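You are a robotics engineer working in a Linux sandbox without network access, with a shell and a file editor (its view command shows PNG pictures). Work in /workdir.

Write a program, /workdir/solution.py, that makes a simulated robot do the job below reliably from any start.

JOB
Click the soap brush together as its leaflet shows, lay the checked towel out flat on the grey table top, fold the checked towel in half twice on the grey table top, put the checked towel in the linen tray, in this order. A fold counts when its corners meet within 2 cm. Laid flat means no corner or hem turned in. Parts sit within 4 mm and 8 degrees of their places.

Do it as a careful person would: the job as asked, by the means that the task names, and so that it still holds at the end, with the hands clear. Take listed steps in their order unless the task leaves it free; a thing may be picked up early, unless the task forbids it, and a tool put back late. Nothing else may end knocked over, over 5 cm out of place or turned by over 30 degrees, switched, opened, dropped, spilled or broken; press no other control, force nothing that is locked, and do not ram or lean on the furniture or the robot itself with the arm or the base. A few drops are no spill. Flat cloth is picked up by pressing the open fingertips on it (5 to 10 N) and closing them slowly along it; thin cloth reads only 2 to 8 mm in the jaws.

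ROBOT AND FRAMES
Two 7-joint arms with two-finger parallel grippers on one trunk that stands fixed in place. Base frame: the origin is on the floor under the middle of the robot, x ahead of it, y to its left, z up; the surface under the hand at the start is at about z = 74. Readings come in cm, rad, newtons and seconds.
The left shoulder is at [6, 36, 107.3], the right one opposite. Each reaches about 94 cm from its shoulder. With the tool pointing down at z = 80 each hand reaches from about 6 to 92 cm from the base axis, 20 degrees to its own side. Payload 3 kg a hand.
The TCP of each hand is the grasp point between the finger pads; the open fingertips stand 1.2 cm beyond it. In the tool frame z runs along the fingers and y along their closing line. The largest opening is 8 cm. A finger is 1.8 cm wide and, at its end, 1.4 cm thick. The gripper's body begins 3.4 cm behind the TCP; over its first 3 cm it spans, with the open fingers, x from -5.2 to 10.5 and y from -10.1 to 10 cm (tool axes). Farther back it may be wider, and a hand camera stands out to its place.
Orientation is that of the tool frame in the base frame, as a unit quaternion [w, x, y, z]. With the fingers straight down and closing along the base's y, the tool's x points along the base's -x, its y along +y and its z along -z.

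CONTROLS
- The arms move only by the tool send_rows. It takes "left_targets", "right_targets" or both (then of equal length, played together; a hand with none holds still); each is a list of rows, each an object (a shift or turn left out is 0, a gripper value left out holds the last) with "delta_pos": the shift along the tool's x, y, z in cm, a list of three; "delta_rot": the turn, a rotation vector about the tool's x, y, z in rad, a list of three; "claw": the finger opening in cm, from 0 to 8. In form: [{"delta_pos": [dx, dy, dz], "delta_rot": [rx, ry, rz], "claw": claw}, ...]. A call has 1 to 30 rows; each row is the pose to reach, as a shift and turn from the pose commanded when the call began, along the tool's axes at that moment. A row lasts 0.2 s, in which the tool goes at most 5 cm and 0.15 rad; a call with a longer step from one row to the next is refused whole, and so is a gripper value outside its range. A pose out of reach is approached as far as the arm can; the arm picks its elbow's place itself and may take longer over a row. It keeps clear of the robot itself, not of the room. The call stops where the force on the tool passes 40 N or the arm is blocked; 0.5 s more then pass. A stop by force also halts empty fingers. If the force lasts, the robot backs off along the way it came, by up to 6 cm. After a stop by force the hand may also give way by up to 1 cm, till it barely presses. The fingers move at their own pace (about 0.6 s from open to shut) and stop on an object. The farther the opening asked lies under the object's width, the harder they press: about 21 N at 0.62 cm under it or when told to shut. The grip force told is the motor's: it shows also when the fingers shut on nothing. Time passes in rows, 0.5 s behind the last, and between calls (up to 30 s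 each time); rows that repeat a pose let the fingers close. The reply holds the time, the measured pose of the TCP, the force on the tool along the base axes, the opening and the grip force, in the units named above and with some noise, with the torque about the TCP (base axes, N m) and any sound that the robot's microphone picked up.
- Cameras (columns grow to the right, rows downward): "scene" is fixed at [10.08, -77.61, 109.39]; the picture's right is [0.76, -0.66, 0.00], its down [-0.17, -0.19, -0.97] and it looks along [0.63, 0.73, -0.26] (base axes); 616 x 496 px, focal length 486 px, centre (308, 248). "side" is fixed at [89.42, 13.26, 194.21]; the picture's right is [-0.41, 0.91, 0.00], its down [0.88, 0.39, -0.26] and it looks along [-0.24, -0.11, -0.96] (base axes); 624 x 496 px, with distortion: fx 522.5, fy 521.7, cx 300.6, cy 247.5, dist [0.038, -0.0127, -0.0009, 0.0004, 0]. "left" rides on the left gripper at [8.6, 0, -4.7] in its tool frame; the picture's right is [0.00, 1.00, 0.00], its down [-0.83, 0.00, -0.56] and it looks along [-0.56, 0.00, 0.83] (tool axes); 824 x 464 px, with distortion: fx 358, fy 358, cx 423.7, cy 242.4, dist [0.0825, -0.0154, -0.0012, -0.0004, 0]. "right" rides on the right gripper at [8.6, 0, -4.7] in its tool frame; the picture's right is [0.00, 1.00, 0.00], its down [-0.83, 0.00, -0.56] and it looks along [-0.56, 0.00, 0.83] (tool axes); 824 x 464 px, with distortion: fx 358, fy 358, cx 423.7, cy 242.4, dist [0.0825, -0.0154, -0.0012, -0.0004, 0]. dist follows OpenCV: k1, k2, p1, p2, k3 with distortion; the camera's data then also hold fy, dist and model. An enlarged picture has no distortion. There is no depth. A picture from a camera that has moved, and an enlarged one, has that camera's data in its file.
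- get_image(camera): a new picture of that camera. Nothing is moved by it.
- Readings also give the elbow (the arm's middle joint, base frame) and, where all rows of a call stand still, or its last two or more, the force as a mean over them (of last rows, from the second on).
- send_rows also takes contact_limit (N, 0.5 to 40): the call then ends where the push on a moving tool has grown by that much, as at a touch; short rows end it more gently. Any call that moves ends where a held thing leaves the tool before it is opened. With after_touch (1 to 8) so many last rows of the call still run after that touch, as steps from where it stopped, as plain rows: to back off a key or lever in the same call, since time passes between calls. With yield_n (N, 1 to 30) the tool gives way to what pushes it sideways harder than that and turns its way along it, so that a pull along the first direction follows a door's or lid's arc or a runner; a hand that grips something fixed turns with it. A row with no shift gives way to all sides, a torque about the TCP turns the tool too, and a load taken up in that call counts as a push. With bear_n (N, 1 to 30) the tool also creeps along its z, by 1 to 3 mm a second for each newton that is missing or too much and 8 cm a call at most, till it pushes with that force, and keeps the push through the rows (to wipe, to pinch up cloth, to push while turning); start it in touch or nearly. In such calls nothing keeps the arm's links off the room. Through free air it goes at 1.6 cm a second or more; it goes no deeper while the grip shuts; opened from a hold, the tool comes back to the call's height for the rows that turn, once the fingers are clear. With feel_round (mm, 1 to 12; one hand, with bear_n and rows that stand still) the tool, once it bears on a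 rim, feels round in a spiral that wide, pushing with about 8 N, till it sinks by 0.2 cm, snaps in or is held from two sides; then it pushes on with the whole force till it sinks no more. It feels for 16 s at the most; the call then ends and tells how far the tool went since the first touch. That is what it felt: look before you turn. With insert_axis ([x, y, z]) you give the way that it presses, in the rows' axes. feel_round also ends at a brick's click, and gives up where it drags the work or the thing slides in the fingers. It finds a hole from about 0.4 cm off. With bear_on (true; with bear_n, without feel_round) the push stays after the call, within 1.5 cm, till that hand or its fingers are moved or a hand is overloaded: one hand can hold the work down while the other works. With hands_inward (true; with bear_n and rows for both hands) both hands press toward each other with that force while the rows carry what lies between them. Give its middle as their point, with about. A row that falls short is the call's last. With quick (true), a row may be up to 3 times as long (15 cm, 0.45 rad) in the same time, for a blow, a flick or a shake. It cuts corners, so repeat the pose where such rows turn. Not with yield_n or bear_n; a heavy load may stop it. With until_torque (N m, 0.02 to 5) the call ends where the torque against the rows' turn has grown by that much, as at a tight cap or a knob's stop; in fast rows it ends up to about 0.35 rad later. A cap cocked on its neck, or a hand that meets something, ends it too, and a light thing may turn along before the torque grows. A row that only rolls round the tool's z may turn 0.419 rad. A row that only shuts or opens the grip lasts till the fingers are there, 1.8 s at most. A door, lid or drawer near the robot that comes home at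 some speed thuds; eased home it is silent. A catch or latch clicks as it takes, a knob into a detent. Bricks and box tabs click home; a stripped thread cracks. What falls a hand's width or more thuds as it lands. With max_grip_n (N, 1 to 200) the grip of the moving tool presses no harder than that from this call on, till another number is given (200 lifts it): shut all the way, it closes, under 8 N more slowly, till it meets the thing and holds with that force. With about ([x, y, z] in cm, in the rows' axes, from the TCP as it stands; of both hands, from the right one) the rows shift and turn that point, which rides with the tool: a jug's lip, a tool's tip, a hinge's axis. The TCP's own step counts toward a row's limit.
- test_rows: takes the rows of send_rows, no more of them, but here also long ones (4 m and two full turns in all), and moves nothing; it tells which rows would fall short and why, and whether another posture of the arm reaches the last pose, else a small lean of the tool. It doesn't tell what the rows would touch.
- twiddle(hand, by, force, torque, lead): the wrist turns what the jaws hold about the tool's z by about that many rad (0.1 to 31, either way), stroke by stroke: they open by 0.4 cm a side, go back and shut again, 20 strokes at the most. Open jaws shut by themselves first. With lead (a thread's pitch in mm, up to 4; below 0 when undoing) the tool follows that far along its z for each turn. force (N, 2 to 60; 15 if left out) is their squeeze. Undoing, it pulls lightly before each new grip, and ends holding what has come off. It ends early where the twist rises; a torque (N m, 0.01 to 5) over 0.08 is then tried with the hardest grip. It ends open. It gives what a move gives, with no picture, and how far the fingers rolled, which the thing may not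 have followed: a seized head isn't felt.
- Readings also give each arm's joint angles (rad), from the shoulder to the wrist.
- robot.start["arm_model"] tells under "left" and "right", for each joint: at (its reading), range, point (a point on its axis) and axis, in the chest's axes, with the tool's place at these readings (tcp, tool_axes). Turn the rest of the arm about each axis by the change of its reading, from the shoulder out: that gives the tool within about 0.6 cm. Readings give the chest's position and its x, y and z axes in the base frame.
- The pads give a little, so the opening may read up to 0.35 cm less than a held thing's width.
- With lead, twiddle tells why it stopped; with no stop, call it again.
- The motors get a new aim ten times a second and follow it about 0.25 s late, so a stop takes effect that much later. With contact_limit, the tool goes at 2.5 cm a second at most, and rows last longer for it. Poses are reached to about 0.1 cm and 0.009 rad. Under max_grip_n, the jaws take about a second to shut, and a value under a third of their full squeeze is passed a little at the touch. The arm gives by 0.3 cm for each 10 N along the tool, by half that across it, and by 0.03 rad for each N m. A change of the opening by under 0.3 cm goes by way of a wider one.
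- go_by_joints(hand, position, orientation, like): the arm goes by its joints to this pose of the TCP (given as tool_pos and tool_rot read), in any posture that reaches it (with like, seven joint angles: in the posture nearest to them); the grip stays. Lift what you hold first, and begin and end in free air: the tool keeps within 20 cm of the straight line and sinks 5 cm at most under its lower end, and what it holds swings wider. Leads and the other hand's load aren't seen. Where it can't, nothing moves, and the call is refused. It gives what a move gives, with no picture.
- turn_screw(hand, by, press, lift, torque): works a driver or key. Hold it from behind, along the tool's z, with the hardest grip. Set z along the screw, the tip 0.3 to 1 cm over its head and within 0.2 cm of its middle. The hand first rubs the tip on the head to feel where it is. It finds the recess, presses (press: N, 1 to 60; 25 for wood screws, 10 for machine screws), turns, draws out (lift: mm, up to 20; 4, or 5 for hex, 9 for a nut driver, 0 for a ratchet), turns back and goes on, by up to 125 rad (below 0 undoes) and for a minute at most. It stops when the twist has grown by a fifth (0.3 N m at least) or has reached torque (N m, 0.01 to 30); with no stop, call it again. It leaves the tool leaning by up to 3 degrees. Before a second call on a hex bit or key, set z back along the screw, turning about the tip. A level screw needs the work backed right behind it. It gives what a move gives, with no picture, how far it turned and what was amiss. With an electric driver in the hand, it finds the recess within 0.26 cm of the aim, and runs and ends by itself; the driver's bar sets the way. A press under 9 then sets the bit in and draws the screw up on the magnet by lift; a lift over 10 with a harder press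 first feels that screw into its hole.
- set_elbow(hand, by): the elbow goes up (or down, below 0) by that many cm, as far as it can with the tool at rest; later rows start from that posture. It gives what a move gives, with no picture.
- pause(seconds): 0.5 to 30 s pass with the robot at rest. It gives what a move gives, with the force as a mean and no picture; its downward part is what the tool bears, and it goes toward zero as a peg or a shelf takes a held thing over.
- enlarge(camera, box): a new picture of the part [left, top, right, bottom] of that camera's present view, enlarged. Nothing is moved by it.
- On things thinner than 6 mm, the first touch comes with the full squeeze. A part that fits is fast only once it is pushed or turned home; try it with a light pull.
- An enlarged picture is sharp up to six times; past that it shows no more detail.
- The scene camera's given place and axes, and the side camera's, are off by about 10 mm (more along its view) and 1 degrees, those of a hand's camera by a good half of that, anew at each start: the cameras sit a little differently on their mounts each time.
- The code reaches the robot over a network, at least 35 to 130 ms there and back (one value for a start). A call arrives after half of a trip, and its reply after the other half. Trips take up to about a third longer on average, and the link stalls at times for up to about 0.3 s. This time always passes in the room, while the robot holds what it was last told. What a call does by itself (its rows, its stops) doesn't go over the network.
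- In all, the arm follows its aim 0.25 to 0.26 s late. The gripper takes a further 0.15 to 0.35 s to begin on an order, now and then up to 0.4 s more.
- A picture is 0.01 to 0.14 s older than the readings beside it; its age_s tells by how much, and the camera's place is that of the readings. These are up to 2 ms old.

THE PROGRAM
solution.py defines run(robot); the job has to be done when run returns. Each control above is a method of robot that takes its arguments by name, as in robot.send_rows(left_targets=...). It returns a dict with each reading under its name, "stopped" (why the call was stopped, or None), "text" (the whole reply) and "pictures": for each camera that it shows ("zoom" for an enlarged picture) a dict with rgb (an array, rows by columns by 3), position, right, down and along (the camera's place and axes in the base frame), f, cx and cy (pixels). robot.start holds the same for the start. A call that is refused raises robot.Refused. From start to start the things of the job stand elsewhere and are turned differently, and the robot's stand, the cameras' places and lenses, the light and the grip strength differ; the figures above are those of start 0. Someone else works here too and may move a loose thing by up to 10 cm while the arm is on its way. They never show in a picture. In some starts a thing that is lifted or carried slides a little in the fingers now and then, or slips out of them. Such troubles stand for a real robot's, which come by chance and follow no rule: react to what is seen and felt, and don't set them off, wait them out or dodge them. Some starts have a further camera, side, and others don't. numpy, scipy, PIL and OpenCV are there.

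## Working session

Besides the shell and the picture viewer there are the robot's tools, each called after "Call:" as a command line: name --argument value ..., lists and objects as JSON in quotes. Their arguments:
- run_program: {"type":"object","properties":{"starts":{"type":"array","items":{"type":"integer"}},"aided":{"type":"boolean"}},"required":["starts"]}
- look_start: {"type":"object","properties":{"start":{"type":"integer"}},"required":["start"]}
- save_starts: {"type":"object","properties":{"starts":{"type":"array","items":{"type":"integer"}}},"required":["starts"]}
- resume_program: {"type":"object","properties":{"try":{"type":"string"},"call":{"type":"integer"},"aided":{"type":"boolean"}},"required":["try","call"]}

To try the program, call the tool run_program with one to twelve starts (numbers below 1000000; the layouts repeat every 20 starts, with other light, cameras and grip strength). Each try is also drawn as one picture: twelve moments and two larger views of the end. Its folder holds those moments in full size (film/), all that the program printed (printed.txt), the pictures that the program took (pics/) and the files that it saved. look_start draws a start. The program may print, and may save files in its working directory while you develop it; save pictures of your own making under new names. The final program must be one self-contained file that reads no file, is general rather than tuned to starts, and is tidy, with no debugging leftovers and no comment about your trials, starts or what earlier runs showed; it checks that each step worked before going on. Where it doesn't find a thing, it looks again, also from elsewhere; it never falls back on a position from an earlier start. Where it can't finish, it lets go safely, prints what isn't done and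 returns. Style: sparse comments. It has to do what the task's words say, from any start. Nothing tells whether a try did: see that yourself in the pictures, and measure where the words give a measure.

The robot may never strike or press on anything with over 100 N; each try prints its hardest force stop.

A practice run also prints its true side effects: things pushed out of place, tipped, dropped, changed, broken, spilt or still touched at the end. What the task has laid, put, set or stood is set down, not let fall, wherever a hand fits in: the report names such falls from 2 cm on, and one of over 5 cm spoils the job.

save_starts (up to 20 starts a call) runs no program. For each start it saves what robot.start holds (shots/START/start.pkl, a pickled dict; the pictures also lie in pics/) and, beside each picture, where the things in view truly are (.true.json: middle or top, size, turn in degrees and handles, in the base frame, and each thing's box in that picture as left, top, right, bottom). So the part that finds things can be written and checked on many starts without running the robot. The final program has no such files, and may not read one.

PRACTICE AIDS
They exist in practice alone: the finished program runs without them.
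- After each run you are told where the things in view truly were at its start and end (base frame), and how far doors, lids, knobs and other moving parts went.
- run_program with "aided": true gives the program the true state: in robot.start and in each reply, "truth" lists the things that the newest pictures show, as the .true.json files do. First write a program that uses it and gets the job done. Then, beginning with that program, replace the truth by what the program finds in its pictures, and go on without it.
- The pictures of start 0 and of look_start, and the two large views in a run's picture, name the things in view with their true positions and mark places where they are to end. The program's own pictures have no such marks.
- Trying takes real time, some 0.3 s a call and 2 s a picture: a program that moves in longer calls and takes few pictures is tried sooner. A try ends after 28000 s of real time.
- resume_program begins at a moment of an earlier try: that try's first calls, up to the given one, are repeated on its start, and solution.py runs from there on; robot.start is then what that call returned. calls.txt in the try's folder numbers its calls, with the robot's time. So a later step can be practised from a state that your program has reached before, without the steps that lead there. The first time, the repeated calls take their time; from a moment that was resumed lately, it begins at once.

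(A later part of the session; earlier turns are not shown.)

```bash
cd /workdir && sed -n 258,282p src/g_towel.py && cat src/a_base.py src/e_cloth.py src/c_site.py
```

```text
        window = self.room, (20, 35)
        cloth = self.peek(hand, *window)
        DEBUG_PRINT("weave", hand[0], round(math.degrees(cloth.weave(self.spot(-0.5, 0)) - self.angle)))
        if (cloth.weave(self.spot(-0.5, 0)) - self.angle - 0.73) * SIDE[hand] > 0:
            take(hand, 11, 10, 6, cloth)
        else:
            take(hand, -15, 45, 1, cloth)
            self.release([OTHER[hand]])
            take(OTHER[hand], 11, 11, 6)

    def lay(self):
        """Lifts the towel by a long hem, lets it hang before the table and draws it on over the edge."""
        slant, span = -math.pi / 4, np.clip(self.span() - 2, 24, 36)
        self.carry(self.rise(HANDS, 8), self.both(-4, span, 40, slant), self.both(-13, span, 40, slant))
        span, brink = self.stretch(LONG + 1) - 0.8, self.site.front - self.room[0]
        if span > LONG - 1:
            raise Lost("these are not neighbouring corners")
        path = (brink - 6, 38), (brink - 6, 22), (-10, 12), (4, 5), (10, 3.5), (12, 1.5)
        self.carry(*(self.both(ahead, span, height, slant) for ahead, height in path), speed=16)
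        self.release(HANDS, 5.0)

    def skim(self, sheet):
        """Sweeps the shut fingertips out over the blunt corners, just above the cloth, to open what is turned up."""
        arms = self.arms
        self.skims += 1
import contextlib
import functools
import itertools
import math

import cv2
import numpy as np
from scipy import interpolate, ndimage, optimize
from scipy.spatial.transform import Rotation

HANDS = ("left", "right")
OTHER = {"left": "right", "right": "left"}
SIDE = {"left": 1.0, "right": -1.0}
DOWN = np.diag([-1.0, 1.0, -1.0])
UP = np.array([0.0, 0.0, 1.0])
TABLE = 74.0
TIP = 1.2
ARM_LENGTH, ARM_FOLDED, WRIST_OFFSET, WRIST_BACK = 71.9, 21.4, 8.8, 20.7
WRIST_PLAY = 2.7
EASY_POSTURE = [0.0, 0.2, 0.0, 1.8, 0.0, 1.6, 0.0]
CAMERA, CAMERA_AXIS = np.array([8.6, 0.0, -4.7]), np.array([-0.563, 0.0, 0.826])


class Failed(Exception):
    """A step could not be done."""


class Lost(Exception):
    """A thing is not where it was seen, or not held as planned; the step can be tried again."""


class Missed(Lost):
    """The fingers shut on nothing."""


def unit(v):
    v = np.asarray(v, float)
    return v / np.maximum(np.linalg.norm(v, axis=-1, keepdims=True), 1e-9)


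def dist(a, b):
    return float(np.linalg.norm(np.asarray(a, float) - np.asarray(b, float)))


def at(xy, z):
    return np.array([xy[0], xy[1], z], float)


def heading(angle):
    return np.array([math.cos(angle), math.sin(angle)])


def bearing(v):
    return math.atan2(v[1], v[0])


def left_of(v):
    return np.array([-v[1], v[0]])


def frame(angle):
    """Columns: the direction at this bearing and the one to its left."""
    return np.column_stack([heading(angle), left_of(heading(angle))])


def lattice(xs, ys, zs):
    return np.array(list(itertools.product(xs, ys, zs)), float)


def circle(radius, z, count=48):
    return np.array([at(radius * heading(a), z) for a in np.arange(count) * 2 * math.pi / count])


def resampled(path, run, steps):
    return np.column_stack([np.interp(steps, run, c) for c in path.T])


def lengths_along(path):
    return np.concatenate([[0], np.cumsum(np.linalg.norm(np.diff(path, axis=0), axis=1))])


def wrap(angle, period=2 * math.pi):
    return (angle + period / 2) % period - period / 2


def turn(vector):
    return Rotation.from_rotvec(np.asarray(vector, float)).as_matrix()


def rotvec(matrix):
    return Rotation.from_matrix(matrix).as_rotvec()


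def down(yaw=0.0, pitch=0.0):
    """Fingers down, turned by yaw; a positive pitch swings the tips ahead."""
    return turn([0, 0, yaw]) @ turn([0, -pitch, 0]) @ DOWN


class Arms:
    """Moves both hands to poses given in the base frame."""

    def __init__(self, robot):
        self.robot = robot
        self.last = robot.start
        self.heard = ""
        chest = np.array(robot.start["chest position"], float)
        self.shoulder = {h: chest + robot.start["arm_model"][h]["point"][0] for h in HANDS}

    def pos(self, hand):
        return np.array(self.last[hand + "_tool_pos"], float)

    def rot(self, hand):
        w, x, y, z = self.last[hand + "_tool_rot"]
        return Rotation.from_quat([x, y, z, w]).as_matrix()

    def pose(self, hand):
        return self.pos(hand), self.rot(hand)

    def width(self, hand):
        return float(self.last[hand + "_gripper_width"])

    def force(self, hand):
        return np.array(self.last.get(hand + "_mean force", self.last[hand + "_contact_force"]), float)

    def extent(self, hand, position, rotation):
        """The distance from the shoulder to the wrist at this pose."""
        arm = np.asarray(position, float) - WRIST_BACK * rotation[:, 2] - self.shoulder[hand]
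        along = arm @ rotation[:, 2]
        return math.hypot(along, math.sqrt(max(arm @ arm - along ** 2, 0)) - WRIST_OFFSET)

    def slack(self, hand, position, rotation):
        """How far the arm is from being stretched or folded at this pose."""
        extent = self.extent(hand, position, rotation)
        return min(ARM_LENGTH - extent, extent - ARM_FOLDED)

    def leaned(self, hand, position, rotation, spare=2.0):
        """The pose with the tool leaned outward or inward just enough to reach it."""
        axis = unit(np.cross(np.asarray(position, float) - self.shoulder[hand], UP))
        axis *= 1 if self.extent(hand, position, rotation) > ARM_LENGTH / 2 else -1
        for lean in np.arange(0, 1.1, 0.03):
            tilted = turn(lean * axis) @ rotation
            if self.slack(hand, position, tilted) > spare:
                break
        return np.asarray(position, float), tilted

    def wrist(self, hand, position, yaw):
        """How far the last joint is from the middle of its range when the tool is turned to this yaw."""
        return wrap(yaw - bearing(position[:2] - self.shoulder[hand][:2]) + SIDE[hand] * math.pi / 4)

    def way(self, hand, start, end):
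        """The poses from one to another, turning the way round that the wrist allows."""
        ends = []
        for position, rotation in (start, end):
            tilt = unit(np.cross(-UP, rotation[:, 2])) * math.acos(np.clip(-rotation[2, 2], -1, 1))
            yaw = bearing(-(turn(-tilt) @ rotation)[:, 0])
            ends.append(np.array([*position, *tilt, self.wrist(hand, position, yaw) - self.wrist(hand, position, 0)]))

        def pose(share):
            v = ends[0] + share * (ends[1] - ends[0])
            return v[:3], turn(v[3:6]) @ down(v[6])

        return pose

    def send(self, rows, **options):
        """Plays rows of (position, rotation, opening or None); returns why they stopped, if they did."""
        count = max(len(r) for r in rows.values())
        for first in range(0, count, 30):
            targets = {}
            for hand, poses in rows.items():
                p0, r0 = self.pose(hand) if first == 0 else poses[first - 1][:2]
                targets[hand + "_targets"] = out = []
                for p, r, claw in poses[first:first + 30]:
                    out.append({"delta_pos": (r0.T @ (p - p0)).tolist(), "delta_rot": rotvec(r0.T @ r).tolist()})
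                    if claw is not None:
                        out[-1]["claw"] = float(np.clip(claw, 0, 8))
            self.last = self.robot.send_rows(**targets, **options)
            self.heard += str(self.last.get("heard", ""))
            if self.last["stopped"]:
                return self.last["stopped"]
            if "bear_n" not in options and any(dist(r[:first + 30][-1][0], self.pos(h)) > 1.5 for h, r in rows.items()):
                return "the hand fell short of its aim"
        return None

    def move(self, *legs, speed=22.0, spin=0.7, claw=None, hold=0, **options):
        """Each leg maps hands to a position or to (position, rotation); the legs run one after another."""
        hands = [h for h in HANDS if any(h in leg for leg in legs)]
        now = {h: self.pose(h) for h in hands}
        rows = {h: [] for h in hands}
        for leg in legs:
            goal = dict(now)
            for h, g in leg.items():
                goal[h] = (np.asarray(g[0], float), g[1]) if isinstance(g, tuple) else (np.asarray(g, float), now[h][1])
            ways = {h: self.way(h, now[h], goal[h]) for h in hands}
            seconds = 0.01
            for way in ways.values():
                for (p0, r0), (p1, r1) in itertools.pairwise(map(way, np.linspace(0, 1, 7))):
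                    seconds = max(seconds, 6 * dist(p0, p1) / speed, 6 * np.linalg.norm(rotvec(r0.T @ r1)) / spin)
            steps = math.ceil(seconds / 0.2)
            for h in hands:
                rows[h] += [(*ways[h](k / steps), (claw or {}).get(h)) for k in range(1, steps + 1)]
            now = goal
        return self.send({h: r + [r[-1]] * hold for h, r in rows.items()}, **options)

    def go(self, hand, *stops, claw=None, **options):
        return self.move(*({hand: s} for s in stops), claw={hand: claw}, **options)

    def grip(self, hands, *openings, **options):
        return self.send({h: [(*self.pose(h), w) for w in openings] for h in hands}, **options)

    def unwind(self, hand, position, rotation):
        """Goes to a pose by the joints, if the arm fell short of it or is wound up at the shoulder."""
        joints = self.last[hand + "_joint angles"]
        if abs(joints[0]) > 1.3 or abs(joints[2]) > 0.7 or dist(self.pos(hand), position) > 3:
            with contextlib.suppress(self.robot.Refused):
                self.last = self.robot.go_by_joints(hand=hand, position=position.tolist(), like=EASY_POSTURE,
                                                    orientation=np.roll(Rotation.from_matrix(rotation).as_quat(), 1).tolist())

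    def wait(self, seconds):
        self.last = self.robot.pause(seconds=seconds)


LONG, SHORT = 47.0, 33.0
DIAGONAL = math.atan2(SHORT, LONG)
# Flat, folded once and folded twice: the range of lengths and of widths, the least area and the bluntest corner.
SHAPES = (((45.9, 48.5), (32.2, 34.2), 0.984 * LONG * SHORT, 0.75),
          ((45.0, 48.8), (15.5, 17.5), 0.48 * LONG * SHORT, 1.15),
          ((22.0, 24.9), (15.5, 18.0), 0.24 * LONG * SHORT, 1.2))
EMPTY, ANY_PLIES, TWO_PLIES = 0.07, (0.11, 1.7), (0.17, 0.7)
JUT, TILT = 1.8, 0.66
# The lower fingertip's way under jutting cloth: its place from the table's edge, its height and the hand's tilt.
SCOOP = ((-4.5, 9, 0), (-5.5, 3, 0.1), (-5, -0.5, 0.52), (-3, -2.6, 0.64), (-0.6, -3.0, TILT),
         (-0.7, -0.4, TILT), (-0.2, 0.6, TILT), (0.5, 1.3, TILT))
SHARP = SHAPES[0][3]
ROUNDS = 120


class Corner:
    """A convex point of the towel's outline."""

    def __init__(self, place, inward, flaw):
        self.place, self.inward, self.flaw = place, inward, flaw


def cloth_layers(rgb, seen, cell):
    """The masks of the green stripes in a picture and of the whole checked cloth."""
    light, green, warm = tones(rgb)
    if not seen.any():
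        return seen, seen
    plain = seen & (np.abs(warm - np.median(warm[seen & (np.abs(warm) < 0.45)])) < 0.15)
    green = green - np.percentile(green[plain], 20)
    warm = warm - np.median(warm[plain])
    stripes = opened(seen & (green > 0.045) & (warm < 0.2) & (warm > -0.15 - 1.5 * green), 1)
    away = clearance(stripes) * cell
    table = plain & (away > 3.0)
    for _ in range(3):
        lift = light - spread_over(light, table, 3 / cell)
        table &= lift > -0.06
    even = np.hypot(*np.gradient(blur(light, 1.2))) < 0.016
    table = ndimage.binary_propagation(table & even, mask=even)
    white = plain & (away < 3.0) & (lift > 0.1) & ~table
    white &= light - spread_over(light, white & closed(stripes, 1.5 / cell), 2 / cell) > -1.2 * lift
    white = opened(white, 1)
    white &= ndimage.binary_propagation(stripes, mask=white | (away < 0.35))
    pieces = blobs(closed(stripes | white, 1.5 / cell))
    if not pieces:
        return stripes, np.zeros_like(seen)
    return stripes, ndimage.binary_fill_holes(max(pieces, key=lambda m: (m & stripes).sum()))


class Cloth:
    """The towel as it shows in a plan of the table."""

    def __init__(self, plan):
        self.plan = plan
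        self.stripes, self.mask = cloth_layers(plan.rgb, plan.seen, plan.cell)
        self.area = self.mask.sum() * plan.cell ** 2
        self.outline = np.zeros((0, 2))
        if self.area > 20:
            contours, _ = cv2.findContours(self.mask.astype(np.uint8), cv2.RETR_EXTERNAL, cv2.CHAIN_APPROX_NONE)
            ring = ndimage.gaussian_filter1d(plan.place(max(contours, key=len)[:, 0]), 1.5, axis=0, mode="wrap")
            run = lengths_along(ring)
            self.outline = resampled(ring, run, np.arange(0, run[-1], 0.1))
            self.middle = plan.xy[self.mask].mean(0)

    def weave(self, place):
        """The bearing of the stripes about a place, up to a quarter turn."""
        dx, dy = np.gradient(tones(self.plan.rgb, 2.0)[1])
        slope = (dx + 1j * dy)[(np.linalg.norm(self.plan.xy - place, axis=-1) < 4.5) & (clearance(~self.mask) > 5)]
        return np.angle((slope ** 4 / (np.abs(slope) ** 2 + 1e-12)).sum()) / 4 % (math.pi / 2)

    def corners(self):
        """The outline's points; the flaw tells how far each is from a square corner with straight sides."""
        ring = self.outline
        if len(ring) < 150:
            return []
        sides = {n: [np.arctan2(*(np.roll(ring, s * n, 0) - ring).T[::-1]) for s in (1, -1)] for n in (12, 25, 45)}
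        angle = {n: (a - b) % (2 * math.pi) for n, (a, b) in sides.items()}
        hidden = self.plan.sample(clearance(~np.pad(self.plan.seen[1:-1, 1:-1], 1)), ring) * self.plan.cell < 1.0
        found = []
        for i in np.flatnonzero((angle[25] == ndimage.minimum_filter1d(angle[25], 35, mode="wrap"))
                                & (angle[25] < 2.5) & ~hidden):
            bent = sum(abs(wrap(sides[12][k][i] - sides[45][k][i])) for k in (0, 1))
            found.append(Corner(ring[i], heading(sides[45][1][i] + angle[45][i] / 2),
                                abs(angle[25][i] - 1.65) + 0.7 * bent))
        return found


class Sheet:
    """The quadrilateral that fits an outline: corners near left, far left, far right, near right."""

    def __init__(self, outline):
        self.outline = outline
        box = cv2.boxPoints(cv2.minAreaRect(outline.astype(np.float32))).astype(float)
        along = unit(max(box[1] - box[0], box[2] - box[1], key=np.linalg.norm))
        axes = frame(wrap(bearing(along) - math.pi / 2, math.pi))
        box = np.array([box[np.argmax(box @ axes @ signs)] for signs in ((-1, 1), (1, 1), (1, -1), (-1, -1))])
        self.corners = np.array([self.corner(outline, box[i], box[i - 1], box[i - 3]) for i in range(4)])
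        a, b, c, d = self.corners
        self.middle = self.corners.mean(0)
        self.left = unit(a + b - c - d)
        self.ahead = -left_of(self.left)
        self.lengths, self.widths = np.array([dist(a, d), dist(b, c)]), np.array([dist(a, b), dist(d, c)])
        self.area = cv2.contourArea(outline.astype(np.float32))
        ring = self.corners.astype(np.float32)
        self.ragged = max(abs(cv2.pointPolygonTest(ring, tuple(map(float, p)), True)) for p in outline[::3])
        self.blunt = np.array([np.linalg.norm(outline - p, axis=1).min() for p in self.corners])

    def edge(self, way, left=0.0):
        """The point of the far (1) or near (-1) long side that lies so far to the left of the middle."""
        along, across = ((self.outline - self.middle) @ np.column_stack([self.left, self.ahead])).T
        ends = self.corners[[1, 2] if way > 0 else [0, 3]].mean(0) - self.middle
        reach = np.median(across[np.argsort(np.abs(along - left) + LONG * (way * across < 0))[:30]])
        return self.middle + (left + ends @ self.left) * self.left + reach * self.ahead

    def fits(self, lengths, widths, area, blunt, slack):
        """Whether it is a neat oblong of such a size."""
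        sizes = [(v, lengths) for v in self.lengths] + [(v, widths) for v in self.widths]
        return (all(low - slack < v < high + slack for v, (low, high) in sizes)
                and self.area > area - 20 * slack and self.ragged < 1.5 + slack and self.blunt.max() < blunt + slack)

    @staticmethod
    def corner(outline, place, *neighbours):
        """Where the two edges that run into a corner of the bounding box meet."""
        axes = np.array([unit(n - place) for n in neighbours])
        local = (outline - place) @ axes.T
        inset = np.zeros(2)
        for k in (0, 1):
            edge = local[(local[:, 1 - k] > 2.5) & (local[:, 1 - k] < 8) & (local[:, k] < 2.5), k]
            inset[k] = np.median(edge) if len(edge) else 0.0
        return place + inset @ axes


TRAY_HALF, TRAY_RIM, TRAY_FLOOR = np.array([15.25, 11.25]), 2.8, 0.6
MARGIN = 1.3
REST_HALF, REST_HEIGHT = np.array([3.7, 2.2]), 0.7
LEAFLET_HALF, LEAFLET_HEIGHT, LEAFLET_LEAN = 21.0, 26.5, math.radians(30)
HAND_BODY = np.vstack([lattice((-3.2, 0, 3.2), np.linspace(-10.1, 10.1, 7), (-3.4, -10)),
                       lattice((-5.2,), (-4, 0, 4), (-4, -9)),
                       lattice((7, 10.5), (-1.6, 1.6), (-3.4, -8)),
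                       lattice((-5, 5), (-5, 5), (-15, -22))])


def box_gap(excess):
    """The distance from a box, given how far a point lies beyond each pair of its faces."""
    return np.linalg.norm(np.maximum(excess, 0), axis=-1) + np.minimum(excess.max(-1), 0)


class Site:
    """The table and what stands on it. Boxes are (middle, bearing), posts are (middle, radius, height)."""

    def __init__(self, front, left, tray, leaflet):
        self.front, self.left, self.tray, self.leaflet = front, left, tray, leaflet
        self.rest = None
        self.posts = {}

    def on_table(self, xy):
        return (xy[..., 0] > self.front - 0.6) & (xy[..., 1] < self.left + 0.6)

    def gaps(self, points, but=()):
        """Each point's distance from the nearest thing on the table."""
        xy, height = points[..., :2], points[..., 2:] - TABLE
        excess = [np.concatenate([np.linalg.norm(xy - place, axis=-1, keepdims=True) - radius, height - top], -1)
                  for name, (place, radius, top) in self.posts.items() if name not in but]
        for name, box, half, top in (("tray", self.tray, TRAY_HALF, TRAY_RIM), ("rest", self.rest, REST_HALF, REST_HEIGHT)):
            if box and name not in but:
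                excess.append(np.concatenate([np.abs((xy - box[0]) @ frame(box[1])) - half, height - top], -1))
        local = (xy - self.leaflet[0]) @ frame(self.leaflet[1])
        face = height * math.sin(LEAFLET_LEAN) - local[..., :1] * math.cos(LEAFLET_LEAN)
        excess.append(np.concatenate([face, np.abs(local[..., 1:]) - LEAFLET_HALF, height - LEAFLET_HEIGHT], -1))
        return np.min([box_gap(e) for e in excess], axis=0)

    def room_for(self, position, rotation, opening, but=()):
        """The hand's distance from the things on the table, and that of its body from the table."""
        fingers = np.vstack([lattice((-0.9, 0.9), (-opening / 2 - 1.4, 0, opening / 2 + 1.4), (TIP,)),
                             lattice((-1, 1), (-opening / 2 - 2.8, opening / 2 + 2.8), (-2,))])
        body = HAND_BODY @ rotation.T + position
        return min(self.gaps(np.vstack([body, fingers @ rotation.T + position]), but).min(), body[:, 2].min() - TABLE)

    def screen(self, view):
        """Hides the leaflet and the posts in a view."""
        for place, radius, top in self.posts.values():
            view.hide(at(place, TABLE) + np.vstack([circle(radius + 0.6, 0), circle(min(radius, 2.7) + 0.6, top)]))
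        back = LEAFLET_HEIGHT * math.tan(LEAFLET_LEAN)
        view.hide(np.array([at(self.leaflet[0] + frame(self.leaflet[1]) @ [x, side * (LEAFLET_HALF + 0.7)], TABLE + z)
                            for x, z in ((-0.5, 0), (20, 0), (back - 0.5, LEAFLET_HEIGHT + 0.7)) for side in (-1, 1)]))
        return view
```

```bash
cd /workdir && cat dev.py loop.py full.py ed.py tw.sh last.sh pl.sh; ls -d src*
```

```text
import sys,glob,time,pickle,json
for _f in sorted(glob.glob('/workdir/src/*.py')):
    exec(compile(open(_f).read(),_f,'exec'))
np.set_printoptions(precision=2,suppress=True,linewidth=200)
T0=time.time()
def truth(r):
    return {t['name']:t for t in r.get('truth',[])}
def log(A,tag,hands=HANDS):
    r=A.last
    extra=[l for l in r['text'].split('\n') if not l.startswith(('left_','right_','chest','time','left joints','right joints'))]
    print(f"[{time.time()-T0:.0f}|{r['time']}] {tag}", *(f"{h[0]}:{r[h+'_tool_pos']} w{r[h+'_gripper_width']} g{r[h+'_grip_force']} F{A.force(h)}" for h in hands), [e[:150] for e in extra] or '')
def pj(c,p):
    d=np.array(p)-c['position']; z=d@c['along']
    return c['cx']+c['f']*(d@c['right'])/z, c['cy']+c['f']*(d@c['down'])/z, z
def zoom(robot,cam,p,half,c=None):
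    c=c or robot.get_image(camera=cam)['pictures'][cam]
    u,v,z=pj(c,p); h=half*c['f']/z
    H,W=c['rgb'].shape[:2]
    return robot.enlarge(camera=cam,box=[int(max(0,u-h)),int(max(0,v-h)),int(min(W,u+h)),int(min(H,v+h))])
import builtins,os
_LOG=open('log.txt','a',buffering=1) if '/runs/' in os.getcwd() else sys.stdout
def print(*a,**k): builtins.print(*a,file=_LOG,**k)
def tw(r):
    t=truth(r).get('checked towel')
    return t and (t['own_corners'],t['lies_open'])
def loadpic(f):
    d=json.load(open(f[:-4]+'.json')); d['rgb']=cv2.imread(f)[:,:,::-1].copy(); return d

CAM=np.array([8.6,0,-4.7]); ALONG=np.array([-0.563,0,0.826])
def viewpose(target,d,yaw,pitch,roll=0):
    R=turn([roll,0,0])@down(yaw,pitch)
    return (np.array(target)-d*(R@ALONG)-R@CAM,R)
_N=[0]
def snap(A,h,tag,box=None,mount=None):
    r=A.robot.get_image(camera=h) if box is None else A.robot.enlarge(camera=h,box=box)
    p=r['pictures'][h if box is None else 'zoom']; _N[0]+=1
    os.makedirs('d',exist_ok=True); n=f'd/{_N[0]:03d}_{tag}_{h}'
    cv2.imwrite(n+'.png',p['rgb'][:,:,::-1])
    d={k:(v.tolist() if hasattr(v,'tolist') else v) for k,v in p.items() if k!='rgb'}
    d['last']={k:v for k,v in A.last.items() if k.startswith(('left_','right_'))}; d['truth']=r.get('truth')
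    json.dump(d,open(n+'.json','w'))
    TR.update(truth(r))
    return View(p,mount)
TR={}

class Spy:
    """wraps robot: logs every call, saves pictures with truth"""
    def __init__(s,robot): s.r=robot; s.start=robot.start; s.Refused=robot.Refused; s.last=robot.start; s.n=0; TR.update(truth(robot.start))
    def __getattr__(s,name):
        f=getattr(s.r,name)
        def call(**k):
            import inspect
            s.n+=1; r=f(**k); TR.update(truth(r))
            who=[fr.function for fr in inspect.stack(0)[1:7] if fr.function not in('send','move','go','grip','carry','look','run','<module>','_run_code','_run_module_as_main','wrapped','g')][:2]
            if 'left_tool_pos' in r:
                s.last=r
                hs=[h for h in HANDS if h+'_targets' in k] or HANDS
                extra=[l[:110] for l in r['text'].split('\n') if not l.startswith(('left_','right_','chest','time','left joints','right joints'))]
                extra=['touch' if 'as much as was asked' in e else e for e in extra]
                print(f"{s.n} [{time.time()-T0:.0f}|{r['time']}] {'<'.join(who)}", *(f"{h[0]}:{np.round(r[h+'_tool_pos'],1).tolist()} w{r[h+'_gripper_width']} g{r[h+'_grip_force']:.0f} F{np.round(r[h+'_contact_force']).astype(int).tolist()}".replace(', ',',') for h in hs), *extra)
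            for cam,p in r.get('pictures',{}).items():
                os.makedirs('d',exist_ok=True); n=f"d/{s.n:03d}_{('rep' if who[0]=='own' else who[-1]) if who else 'run'}_{k['camera']}"
                cv2.imwrite(n+'.png',p['rgb'][:,:,::-1])
                d={a:(v.tolist() if hasattr(v,'tolist') else v) for a,v in p.items() if a!='rgb'}
                d['last']={a:v for a,v in s.last.items() if a.startswith(('left_','right_'))}; d['truth']=r.get('truth')
                json.dump(d,open(n+'.json','w')); CUR[0]=n
                if tw(r) and 'towel' in SHOW and tw(r)!=CUR[1]: print('     truth',str(tw(r)).replace(', ',',')); CUR[1]=tw(r)
            return r
        return call
CUR=['d/000',None]; SHOW={'towel'}
def drawcloth(c):
    im=c.plan.rgb[:,:,::-1].copy(); im[~c.plan.seen]//=2
    for p in c.plan.pixel(c.outline[::4]): cv2.circle(im,tuple(np.int32(p).tolist()),0,(255,0,255),-1)
    for k in c.corners():
        a,b=(tuple(np.int32(c.plan.pixel(p)).tolist()) for p in (k.place,k.place+3*k.inward))
        cv2.line(im,a,b,(0,0,255),1); cv2.putText(im,f'{k.flaw:.1f}',a,0,0.5,(255,0,0),2)
    return im
def hook():
    ci=Cloth.__init__
    def wrapped(self,plan,*a,**k):
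        ci(self,plan,*a,**k); im=drawcloth(self)
        if len(self.outline)>100:
            h=Sheet(self.outline); print(f'     sheet mid {h.middle} L{h.lengths} W{h.widths} rag {h.ragged:.1f} blunt {h.blunt.round(1)} area {self.area:.0f}')
        if 'checked towel' in TR:
            for i,p in enumerate(TR['checked towel']['own_corners']):
                q=tuple(np.int32(plan.pixel(plan.view.slide(p,plan.z))).tolist()); cv2.circle(im,q,5,(0,255,255),1); cv2.putText(im,str(i),(q[0]-16,q[1]+14),0,0.5,(0,255,255),2)
        cv2.imwrite(CUR[0]+'_plan.jpg',im)
        np.savez_compressed(CUR[0]+'_plan.npz',rgb=plan.rgb,seen=plan.seen,origin=plan.origin,cell=plan.cell,z=plan.z,eye=plan.view.eye)
    Cloth.__init__=wrapped
def TrueSite():
    tb=TR['grey table top']['top']; t=TR['linen tray']; tray=(np.array(t.get('top',t.get('centre'))[:2]),math.radians(t['yaw']+90))
    t=TR['soap brush leaflet']; a=math.radians(t['yaw']+90)
    s=Site(tb[0]-30.75,tb[1]+48,tray,(np.array(t['centre'][:2])-9.9*heading(a),a))
    t=TR['ring rest']; s.rest=(np.array(t['centre'][:2]),math.radians(t['yaw']+90))
    for n,t in TR.items():
        if n in('brush dish','bristle head','soap chamber','push top'): s.posts[n]=(np.array(t['centre'][:2]),max(t['size'][:2])/2,t['foot_top_z'][1]-74)
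    return s
def xcal(A,E):
    V=[E.look(h) for h in HANDS]
    A.move({h:at(A.pos(h),108) for h in HANDS})
    for x,y,d,yaw,pitch,roll in [(78,12,60,0.3,0.3,0),(68,0,50,0.9,0.0,0.15),(64,0,50,-0.3,-0.45,0.55),(58,18,50,-0.6,-0.8,0.15),(52,26,56,0,-0.55,0),(70,22,62,0,-0.35,0)]:
        A.move({h:viewpose([x,SIDE[h]*y,74],d,-SIDE[h]*yaw,pitch,-SIDE[h]*roll) for h in HANDS},hold=1)
        V+=[E.look(h) for h in HANDS]
    E.mounts,P=fit_mounts(V,HANDS*7); print('mounts',E.mounts); pickle.dump(E.mounts,open(f'/workdir/cache/m{NUM}.pkl','wb'))
def sidepic(robot,p,half=28):
    return zoom(robot,'scene',p,half,robot.r.get_image(camera='scene')['pictures']['scene'])

import re,traceback
sys.path.insert(0,'/workdir')
NUM=int((re.findall(r'start(\d+)',os.getcwd()) or [0])[-1])
def prime(robot,cal=True):
    """works both from a start and from a resumed moment"""
    import lay
    TR.update(lay.layout(NUM)); TR.update(json.load(open('/workdir/cache/leaf.json')).get(str(NUM%20),{}))
    hook(); R=Spy(robot)
    if 'arm_model' not in robot.start or 'left' not in robot.start.get('pictures',{}) or 'right' not in robot.start.get('pictures',{}):
        st=dict(R.pause(seconds=0.5)); st['arm_model']=pickle.load(open(f'/workdir/shots/{NUM%20}/start.pkl','rb'))['arm_model']
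        st['pictures']={h:R.get_image(camera=h)['pictures'][h] for h in HANDS}; R.start=st
    A=Arms(R); E=Eyes(R,A); f=f'/workdir/cache/m{NUM}.pkl'
    if os.path.exists(f): E.mounts=pickle.load(open(f,'rb'))
    elif cal: xcal(A,E)
    return R,A,E
def guarded(f):
    def run(robot):
        global T0; T0=time.time()
        try: f(robot)
        except Exception: print(traceback.format_exc()[-900:])
    return run
def clear_parts(A):
    """dev: shove everything that is in the towel's way to the left edge"""
    S=TrueSite(); lim=S.tray[0][1]+13+48
    for name,z,w in (('push top',1.5,6),('soap chamber',2.6,8),('bristle head',4.2,6),('brush dish',2.3,4)):
        p,r,top=S.posts[name]
        if p[1]-r>lim+3: continue
        c=lattice(S.front+np.arange(5,34),S.left-np.arange(r+0.5,14),(74,)); ok=S.gaps(c,(name,))>r+1.5
        to=c[np.argmax(c[:,1]-100*~ok-0.01*abs(c[:,0]-p[0]))][:2]; off=np.array([-3.7*(r>4),0])
        rot=A.leaned('left',at(max(p,to,key=lambda q:q[0])+off,74+z+8),down(-1.57))[1]
        A.go('left',(at(p+off,86),rot),at(p+off,74+z),claw=w); A.grip(['left'],0,max_grip_n=25)
        A.go('left',at(p+off,80+z),at(to+off,80+z),at(to+off,74+z)); A.grip(['left'],min(w,A.width('left')+1.5)); A.go('left',at(to+off,86))
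        TR[name]['centre'][:2]=to.tolist(); S.posts[name]=(to,r,top)
def own(R):
    R.get_image(camera='scene'); return np.array(TR['checked towel']['own_corners'])
def variant():
    n=int(open('/workdir/cache/n').read()); open('/workdir/cache/n','w').write(str(n+1)); print('VARIANT',n); return n
def spread():
    C=np.array(TR['checked towel']['own_corners'])[:,:2]
    return f"01 {C[1]-C[0]} 32 {C[2]-C[3]} 30 {C[0]-C[3]} 21 {C[1]-C[2]} max {max(dist(a,b) for a in C for b in C):.1f}"
def traced(obj,*names):
    for n in names:
        def g(*a,f=getattr(obj,n),n=n,**k):
            v=f(*a,**k); print('   ',n,'->',v); return v
        setattr(obj,n,g)
DEBUG={}
def loadview(f,mounts=None):
    d=loadpic(f); d={k:(np.array(v) if isinstance(v,list) and k!='truth' else v) for k,v in d.items()}
    L=d['last']; hand=min(HANDS,key=lambda h:dist(L[h+'_tool_pos'],d['position']))
    class FA(Arms):
        def __init__(s): s.last=L
    class FR:
        def get_image(s,camera): return {'pictures':{camera:d}}
    E=Eyes.__new__(Eyes); E.arms=FA(); E.robot=FR(); E.mounts=mounts or {h:np.zeros(6) for h in HANDS}
    v=E.look(hand); v.hand=hand; v.truth={t['name']:t for t in d['truth'] or []}; v.arms=E.arms; return v
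def surveyed(n):
    d=f"/workdir/runs/0{22 if n<10 else 23}_start{n}"; fs=sorted(glob.glob(d+'/d/*xcal*.png'))
    V=[loadview(f) for f in fs]; c=f'/workdir/cache/sv{n}.pkl'
    if not os.path.exists(c): pickle.dump(fit_mounts(V,[v.hand for v in V]),open(c,'wb'))
    M,P=pickle.load(open(c,'rb')); import lay; T=lay.layout(n); T.update(json.load(open('/workdir/cache/leaf.json')).get(str(n),{}))
    for v in V: v.remount(M[v.hand]); T.update(v.truth)
    return V,M,P,T
def DEBUG_PRINT(*a): print('   >',*(round(float(v),2) if isinstance(v,(float,np.floating)) else v for v in a))
def brush_truth(R):
    for c in('left','scene'): R.get_image(camera=c)
    d=np.array(TR['brush dish']['centre']); ok=True; out=[]
    for n,z in(('bristle head',76.95),('brush seal',77.9),('soap chamber',80.4),('push top',82.95)):
        e=np.array(TR[n]['centre'])-at(d,z); ok&=np.linalg.norm(e)<0.33 and min(TR[n]['tilt'],180-TR[n]['tilt'])<5; out.append(f"{e.round(2).tolist()}/{TR[n]['tilt']}")
    print('RES brush',ok,d,*out)
def begin(robot):
    import lay
    TR.update(lay.layout(NUM)); hook(); R=Spy(robot); A=Arms(R); E=Eyes(R,A); S,V=survey(A,E)
    pickle.dump(E.mounts,open(f'/workdir/cache/m{NUM}.pkl','wb')); return R,A,E,S,V
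def save_site(S):
    pickle.dump(dict(front=S.front,left=S.left,tray=S.tray,leaflet=S.leaflet,rest=S.rest,dish=S.posts.get(DISH)),open(f'/workdir/cache/site{NUM}.pkl','wb'))
def load_site():
    d=pickle.load(open(f'/workdir/cache/site{NUM}.pkl','rb')); S=Site(d['front'],d['left'],d['tray'],d['leaflet']); S.rest=d['rest']; S.posts={DISH:d['dish']}; return S
def DEBUG_STAGE(stage,h,T):
    t=TR.get('checked towel'); out=''
    if t:
        C=np.array(t['own_corners']); out=f"open {t['lies_open']}"; m=max(dist(a,b) for a in C for b in C)
        if t['lies_open']>0.85: out+=f" dg {57.4-dist(C[0,:2],C[2,:2]):.1f}/{57.4-dist(C[1,:2],C[3,:2]):.1f}"
        if m<7 or 0.24<t['lies_open']<0.33 and m<16: out+=f" SPREAD {m:.1f} x{(C[:,0]-C[:,0].mean()).round(1)} y{(C[:,1]-C[:,1].mean()).round(1)}"
        elif dist(C[0],C[1])+dist(C[2],C[3])<12: out+=f" PAIRS {'L01' if C[0,1]>C[2,1] else 'L23'} {(C[1]-C[0])[:2].round(1)} {(C[2]-C[3])[:2].round(1)}"
    neat=f"mid{(h.middle-T.room).round(0)} L{h.lengths.round(1)} W{h.widths.round(1)} r{h.ragged:.1f} b{h.blunt.max():.1f} a{h.area/47/33:.3f}" if h.ragged<3.5 and h.blunt.max()<4.5 else ''
    print(f"STAGE {stage} @{CUR[0][2:].split('_')[0]} {neat} {out}")
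    if time.time()-T0>DEBUG.get('limit',1e9): raise Failed('time is up')
    if stage==2 and T.floor(h.middle): print('RES TRAY',((h.corners-T.site.tray[0])@frame(T.site.tray[1])).round(1).tolist())
    return -1 if stage==2 and T.floor(h.middle) and DEBUG.get('loop') else stage
import random
random.seed(NUM)
DEBUG['coin']=lambda: True
def _fold():
    v=random.choice(DEBUG.get('folds',[(-0.7,5,3.5,0.6)])); DEBUG_PRINT('fold',*v); return v
DEBUG['fold']=_fold
DEBUG['pic']=lambda:None; DEBUG['watch']=lambda p:None
def watching(T):
    A=T.arms; P=[0]
    def watch(p): P[0]=at(p,74); A.go('left',A.leaned('left',np.array([T.site.front-3,p[1]+32,84]),down(-1.57,0.72)),claw=8)
    DEBUG['watch']=watch; DEBUG['pic']=lambda:T.eyes.look('left',P[0]+lattice((-5,7),(-3,3),(-4,4)))
def _jut():
    v=random.choice(DEBUG.get('juts',[2.7])); DEBUG_PRINT('JUT',v); return v
DEBUG['jut']=_jut

def _off():
    v=random.choice(DEBUG.get('offs',[0])); DEBUG_PRINT('OFF',v); return v
def _slack(before,n=[0]):
    n[0]=0 if before==2 else n[0]+(before<0); return 0.7*(n[0]>9)
DEBUG.update(off=_off,grip=15,juts=[1.8],slack=_slack)
exec(open('/workdir/dev.py').read())
@guarded
def run(robot):
    SHOW.clear(); R,A,E,S,V=begin(robot); B=Brush(A,E,S); T=Towel(A,E,S); DEBUG.update(limit=2300,loop=True,juts=[1.5,1.9],offs=[0,-0.35])
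    v=NUM%3; DEBUG['grip']=(6,15,6)[v]
    if v==2: DEBUG['nips']=[(0,(2.4,0),4.5),(1.57,(3.1,0),3.6),(0,(3.2,0),6.0)]
    B.assemble(V,T.spot(0,LONG/2)); save_site(S); print('RES calls',R.n); SHOW.add('towel')
    T.sight_tray(); T.choose_room(); print('RES room',T.room.round(),('H6','H15','D6')[v])
    T.stow(); print('RES DONE')
exec(open('/workdir/dev.py').read())
@guarded
def run(robot):
    SHOW.clear(); R,A,E,S,V=begin(robot); B=Brush(A,E,S); T=Towel(A,E,S)
    B.assemble(V,T.spot(0,LONG/2)); save_site(S); print('RES calls',R.n); SHOW.add('towel')
    T.sight_tray(); T.choose_room(); print('RES room',T.room.round())
    T.stow(); print('RES DONE')
import re
class F:
    def __init__(s,n): s.p='/workdir/src/'+n+'.py'; s.s=open(s.p).read()
    def __enter__(s): return s
    def __exit__(s,t,*a):
        if t is None: open(s.p,'w').write(s.s)
    def r(s,a,b,n=1):
        assert a in s.s,a; s.s=s.s.replace(a,b,n)
    def m(s,name,new,ind='    '):
        m=re.search(r'^'+ind+'def '+name+r'\(.*?\n(?=\n+ {0,%d}\S|\Z)'%len(ind),s.s,re.S|re.M); assert m,name
        s.s=s.s[:m.start()]+new.lstrip('\n')+s.s[m.end()+(0 if new else 1):]
#!/bin/bash
cd /workdir; for d in runs/$1_start${2:-*}; do echo "== $d $(tail -12 $d/log.txt | grep -oE '\[[0-9]+\|[0-9.]+\]' | tail -1)"; sed -n '/RES room/,$p' $d/log.txt | grep -E "^STAGE|^RES|   > |Error|Failed:|reach|passed its|other arm|unwind" | sed -E 's/^([0-9]+) \[[^]]*\] ([a-z_<]*).*(out of reach|passed its limit|other arm).*/\1 \2 \3/; s/^([0-9]+) .*(unwind).*/\1 \2/; s/np.float64//g; s/(\.[0-9])[0-9]{3,}/\1/g; s/pinched //; s/corner \[/c[/; s/^   > //; s/\. / /g; s/\.\]/]/g; s/passed its limit/40N/' | tr -s ' ' | tr '\n' ';' | sed 's/STAGE/\n S/g'; echo; done
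#!/bin/bash
# last.sh N cols w : brief logs + pictures of the last N tries
cd /workdir; fs=""; for d in $(ls -d runs/* | tail -$1); do echo "== $d"; grep -E "^STAGE|^RES|   > |Error|Lost|Missed|Failed|reach|passed its|other arm|line [0-9]|VARIANT" $d/log.txt | cut -c1-230; fs="$fs $(ls $d/d/*sidepic*.png $d/d/*plan.jpg 2>/dev/null | sort | tail -${P:-99})"; done; python3 mont.py v/a.jpg ${2:-4} ${3:-400} $fs; date
#!/bin/bash
# pl.sh RUN cols width start:call,call ...
cd /workdir; r=$1; c=$2; w=$3; shift 3; fs=""; for a in "$@"; do for k in $(echo ${a#*:} | tr ',' ' '); do fs="$fs $(ls runs/${r}_start${a%:*}/d/$(printf %03d $((10#$k)))_*plan.jpg)"; done; done; python3 mont.py v/a.jpg $c $w $fs
src
src_ctx10
src_ctx12a
src_ctx7
src_ctx8
src_ctx9
```

```bash
cd /workdir && diff src_ctx12a/g_towel.py src/g_towel.py | grep -v '^>' | head -190; ls runs | sed 's/_start.*//' | uniq -c | awk '$1>3' | tr '\n' ' '
```

```text
9d8
<         self.laid = 1
11d9
<         self.fresh = "right"
94,95c92,93
<     def stance(self, hand, place, inward, along, opening, swing=0.0):
<         """The best pose for a pinch that closes along or across the inward bearing, and its yaw from that."""
---
97c95
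<         for twist in (-math.pi / 2, math.pi / 2) if along else (0, math.pi):
---
110c108
<         """A pinch at a corner, the smallest in reach that has not missed yet; later is the cloth's bearing to come."""
---
112,113c110,114
<         stances = (self.stance(hand, corner.place + depth * corner.inward, inward, along, opening, later - inward)
<                    for along, depth, opening in NIPS[misses % len(NIPS):] + NIPS)
---
133,134c134,141
<                       for h, own in steps.items()}, bear_n=press, max_grip_n=15):
<             arms.send({h: [(*arms.pose(h), own[-1][1])] for h, own in steps.items()}, max_grip_n=15)
---
138c145
<         arms.move(self.rise(twists, 0.8), claw=dict.fromkeys(twists, 0), hold=2, max_grip_n=16)
---
242c249
<     def open_diagonal(self, span, hand, sure=False):
---
247d253
<             self.fresh = by
255c261
<         if sure or (cloth.weave(self.spot(-0.5, 0)) - self.angle - 0.73) * SIDE[hand] > 0:
---
262,266c268,272
<     def lay(self, way, flip=False):
<         """Lifts the towel by a long hem and lays it out, moving back (-1) or ahead over the table's edge (1)."""
<         slant, span = 0 if flip else -way * math.pi / 4, np.clip(self.span() - 2, 26, 39)
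<         self.carry(self.rise(HANDS, 8), self.both(-way * 4, span, 40, slant), self.both(-way * 13, span, 40, slant))
<         span = self.stretch(LONG + 1) - 0.8
---
269,271c275
<         brink = self.site.front - self.room[0]
<         path = ([(brink - 6, 38), (brink - 6, 22), (-10, 12), (4, 5), (10, 3.5), (13.2, 1.5)] if way > 0 else
<                 [(19, 34), (16, 29), (10, 25), (0, 15), (-10, 6), (-14.7, 1.5)])
---
274d277
<         self.laid, self.strokes, self.skims = way, 0, 0
283c286
<             ends = ((depth, self.stance(hand, sheet.corners[k] + depth * inward, bearing(inward), False, 0.5))
---
302c305
<             stances[hand] = next(filter(None, (self.stance(hand, corner + depth * inward, bearing(inward), False, 3.5)
---
314c317
<         hand, stance = next((o for o in options if o[1]), ("right", self.stance("right", cloth.middle, 0, False, 6.0)))
---
317c320
<         for enough in (52, 51, 50, 49, 47, 0):
---
325c328
<         self.lay(1)
---
327,329c330,333
<     def relay(self, cloth, way, flip=False):
<         """Lays the towel out anew by the ends of its near (-1) or far (1) hem, if that lies open."""
<         for pair in itertools.permutations((c for c in cloth.corners() if c.flaw < 0.6), 2):
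---
332,357c336,359
<             if LONG - 2 - 3 * flip < np.linalg.norm(hem) < LONG + 2 and hem[1] > 33 and beyond.max() < 3:
<                 stances = {h: self.corner_stance(h, c, bearing(c.inward), self.misses) for h, c in zip(HANDS, pair)}
<                 if all(stances.values()):
<                     DEBUG_PRINT("lay", way, flip)
<                     self.pinch(stances, ease=1.6)
<                     self.lay(1 if flip else way, flip)
<                     return True
<         return False
< 
<     def renew(self, cloth, sheet):
<         """Keeps the better far corner and lets the other three fall open by way of the diagonal."""
<         def fault(hand):
<             k = HANDS.index(hand)
<             return max(0, sheet.blunt[1 + k] - 1) + 0.4 * max(0, SHORT - 1.3 - sheet.widths[k]) + 0.5 * (hand != self.fresh)
< 
<         keep, stances = min(HANDS, key=fault), {}
<         for hand in HANDS:
<             outward = frame(self.angle) @ [1 if hand == keep else -1, SIDE[hand]]
<             corner = max(cloth.corners(), key=lambda c: c.place @ outward - 2 * c.flaw)
<             stances[hand] = self.corner_stance(hand, corner, -SIDE[hand] * math.pi / 2, self.misses)
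<         if all(stances.values()):
<             DEBUG_PRINT("renew keep", keep[0], "fresh", self.fresh[0])
<             self.pinch(stances, clear=2.5, ease=1.6)
<             self.open_diagonal(self.lift_apart(), OTHER[keep], sure=True)
<             self.lay(1)
<         return all(stances.values())
---
362,364c364,366
<         if nearly and not self.skims and sheet.ragged < 6 and sheet.blunt.max() > (SHARP if self.strokes else 1.7):
<             self.skim(sheet)
<         elif nearly and self.strokes < 2 and sheet.ragged < 3.2 and sheet.blunt.max() < (SHARP if self.strokes else 1.7):
---
366,375c368,379
<             self.smooth(sheet)
<         else:
<             self.relays += 1
<             wide = sheet.area > 0.7 * LONG * SHORT and self.relays < 5 and self.misses < 3
<             cures = [lambda: self.relay(cloth, -self.laid), lambda: self.renew(cloth, sheet),
<                      lambda: sheet.lengths.max() < LONG - 1.8 and self.relay(cloth, -1, True)]
<             random.shuffle(cures)
<             if not (wide and any(cure() for cure in cures)):
<                 self.relays = 0
<                 self.unravel(cloth, folded)
---
381c385
<         self.pinch({h: self.stance(h, p, bearing(-SIDE[h] * sheet.left), False, 5.0) for h, p in places.items()})
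---
388,395c392,407
<     def fold_across(self, strip):
<         """Lifts the doubled towel across its middle, so that it hangs fourfold, and draws it on over the table's edge."""
<         strip = self.jut(strip)
<         crease, ahead = strip.edge(1), left_of(unit(strip.corners[2] - strip.corners[1]))
<         brink = crease - ahead * (crease[0] - self.site.front + MARGIN) / ahead[0]
<         DEBUG_PRINT("jut", crease[0] - brink[0], math.degrees(bearing(ahead)), strip.lengths.round(1))
<         arms, near = self.arms, "left"
<         far, side = OTHER[near], SIDE[near]
---
396a409,410
398,401c412,416
<             poses, swing = {}, -side * share * math.pi / 2
<             for hand, way, tilt, yaw in ((near, -1, TILT - 0.3 * share, -side * math.pi / 2 - swing), (far, 1, 0.3, math.pi)):
<                 rotation = turn(swing * UP) @ turn([0, way * tilt, 0]) @ down(yaw)
<                 poses[hand] = at(middle + way * span / 2 * heading(swing), TABLE + height) - TIP * rotation[:, 2], rotation
---
404,414c419,423
<         rotation = turn([0, 0.3, 0]) @ down(math.pi)
<         stance = at(crease - [2.0, 0], TABLE + 0.3) - TIP * rotation[:, 2], rotation, 0, 4.5
<         arms.go(far, (stance[0] + [4, -side * 18, 14], rotation))
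<         self.take_jutting({near: brink[1]}, TWO_PLIES)
<         self.pinch({far: stance}, clear=2.5)
<         span, middle = self.span() - 0.8, (brink + crease) / 2
<         start = np.array([brink[0], max(brink[1], -3)])
<         self.carry(pair(middle + [1, 0], 7, 0), pair(middle + [2, 0], 27, 0), speed=13)
<         self.carry(*(pair(middle + k * (start - [8, 0] - middle), 27, k) for k in (0.25, 0.5, 0.75, 1)), hold=3)
<         DEBUG["pic"]()
<         self.carry(*(pair(start + [run, 0], height, 1) for run, height in ((-8, 7), (7, 6), (19, 4), (25.5, 1.5))), speed=13)
---
416c425
<         arms.move(*({h: arms.pos(h) + [0, out * SIDE[h], up] for h in HANDS} for out, up in ((3, 0.5), (8, 12))), speed=12)
---
418c427
<     def jut(self, strip):
---
420c429
<         hem, back = strip.edge(-1), frame(-bearing(strip.ahead))
---
426c435
<             stances[hand] = self.stance(hand, place, bearing(left_of(right - left)), False, 8.0)
---
428,429c437
<         self.touch(stances, 4, 2.5)
<         self.slide({h: [(k * shifts[h], 8) for k in np.linspace(0.1, 1, 10)] for h in HANDS}, 4)
---
444c452
<         self.arms.send({h: [(*poses(*SCOOP[-1], w)[h], w) for w in np.linspace(7.5, 0, 13)] for h in places}, max_grip_n=16)
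---
448a457
451c460
<         first, last = unit(corner - pack.middle), heading(angle - DIAGONAL)
---
453c462
<         start, end = pack.middle - 4.3 * first, middle - 5.5 * last
---
455c464
<         self.pinch({hand: self.stance(hand, corner - 1.6 * first, bearing(-first), True, 4.5, -1.2)}, clear=3)
---
473c482
<         for _ in range(ROUNDS):
---
475,476c484,486
<             sheet = Sheet(cloth.outline)
<             stage = next((k for k, shape in enumerate(SHAPES[:stage + 2]) if self.misses < 5 and sheet.fits(*shape)), -1)
---
478,479c488,491
<             if stage == 2 and all(self.floor(corner, 0.3) for corner in sheet.corners):
<                 return
---
485c497
<                 self.misses, expected = 0, (self.spot(-6, 0), self.spot(-4, 3), self.site.tray[0], self.room)[stage]
---
      4 006       6 007       6 008       8 020      10 022      10 023       6 024      10 028       6 029      10 031       6 032       8 043       8 063      12 084      12 102      12 151 
```

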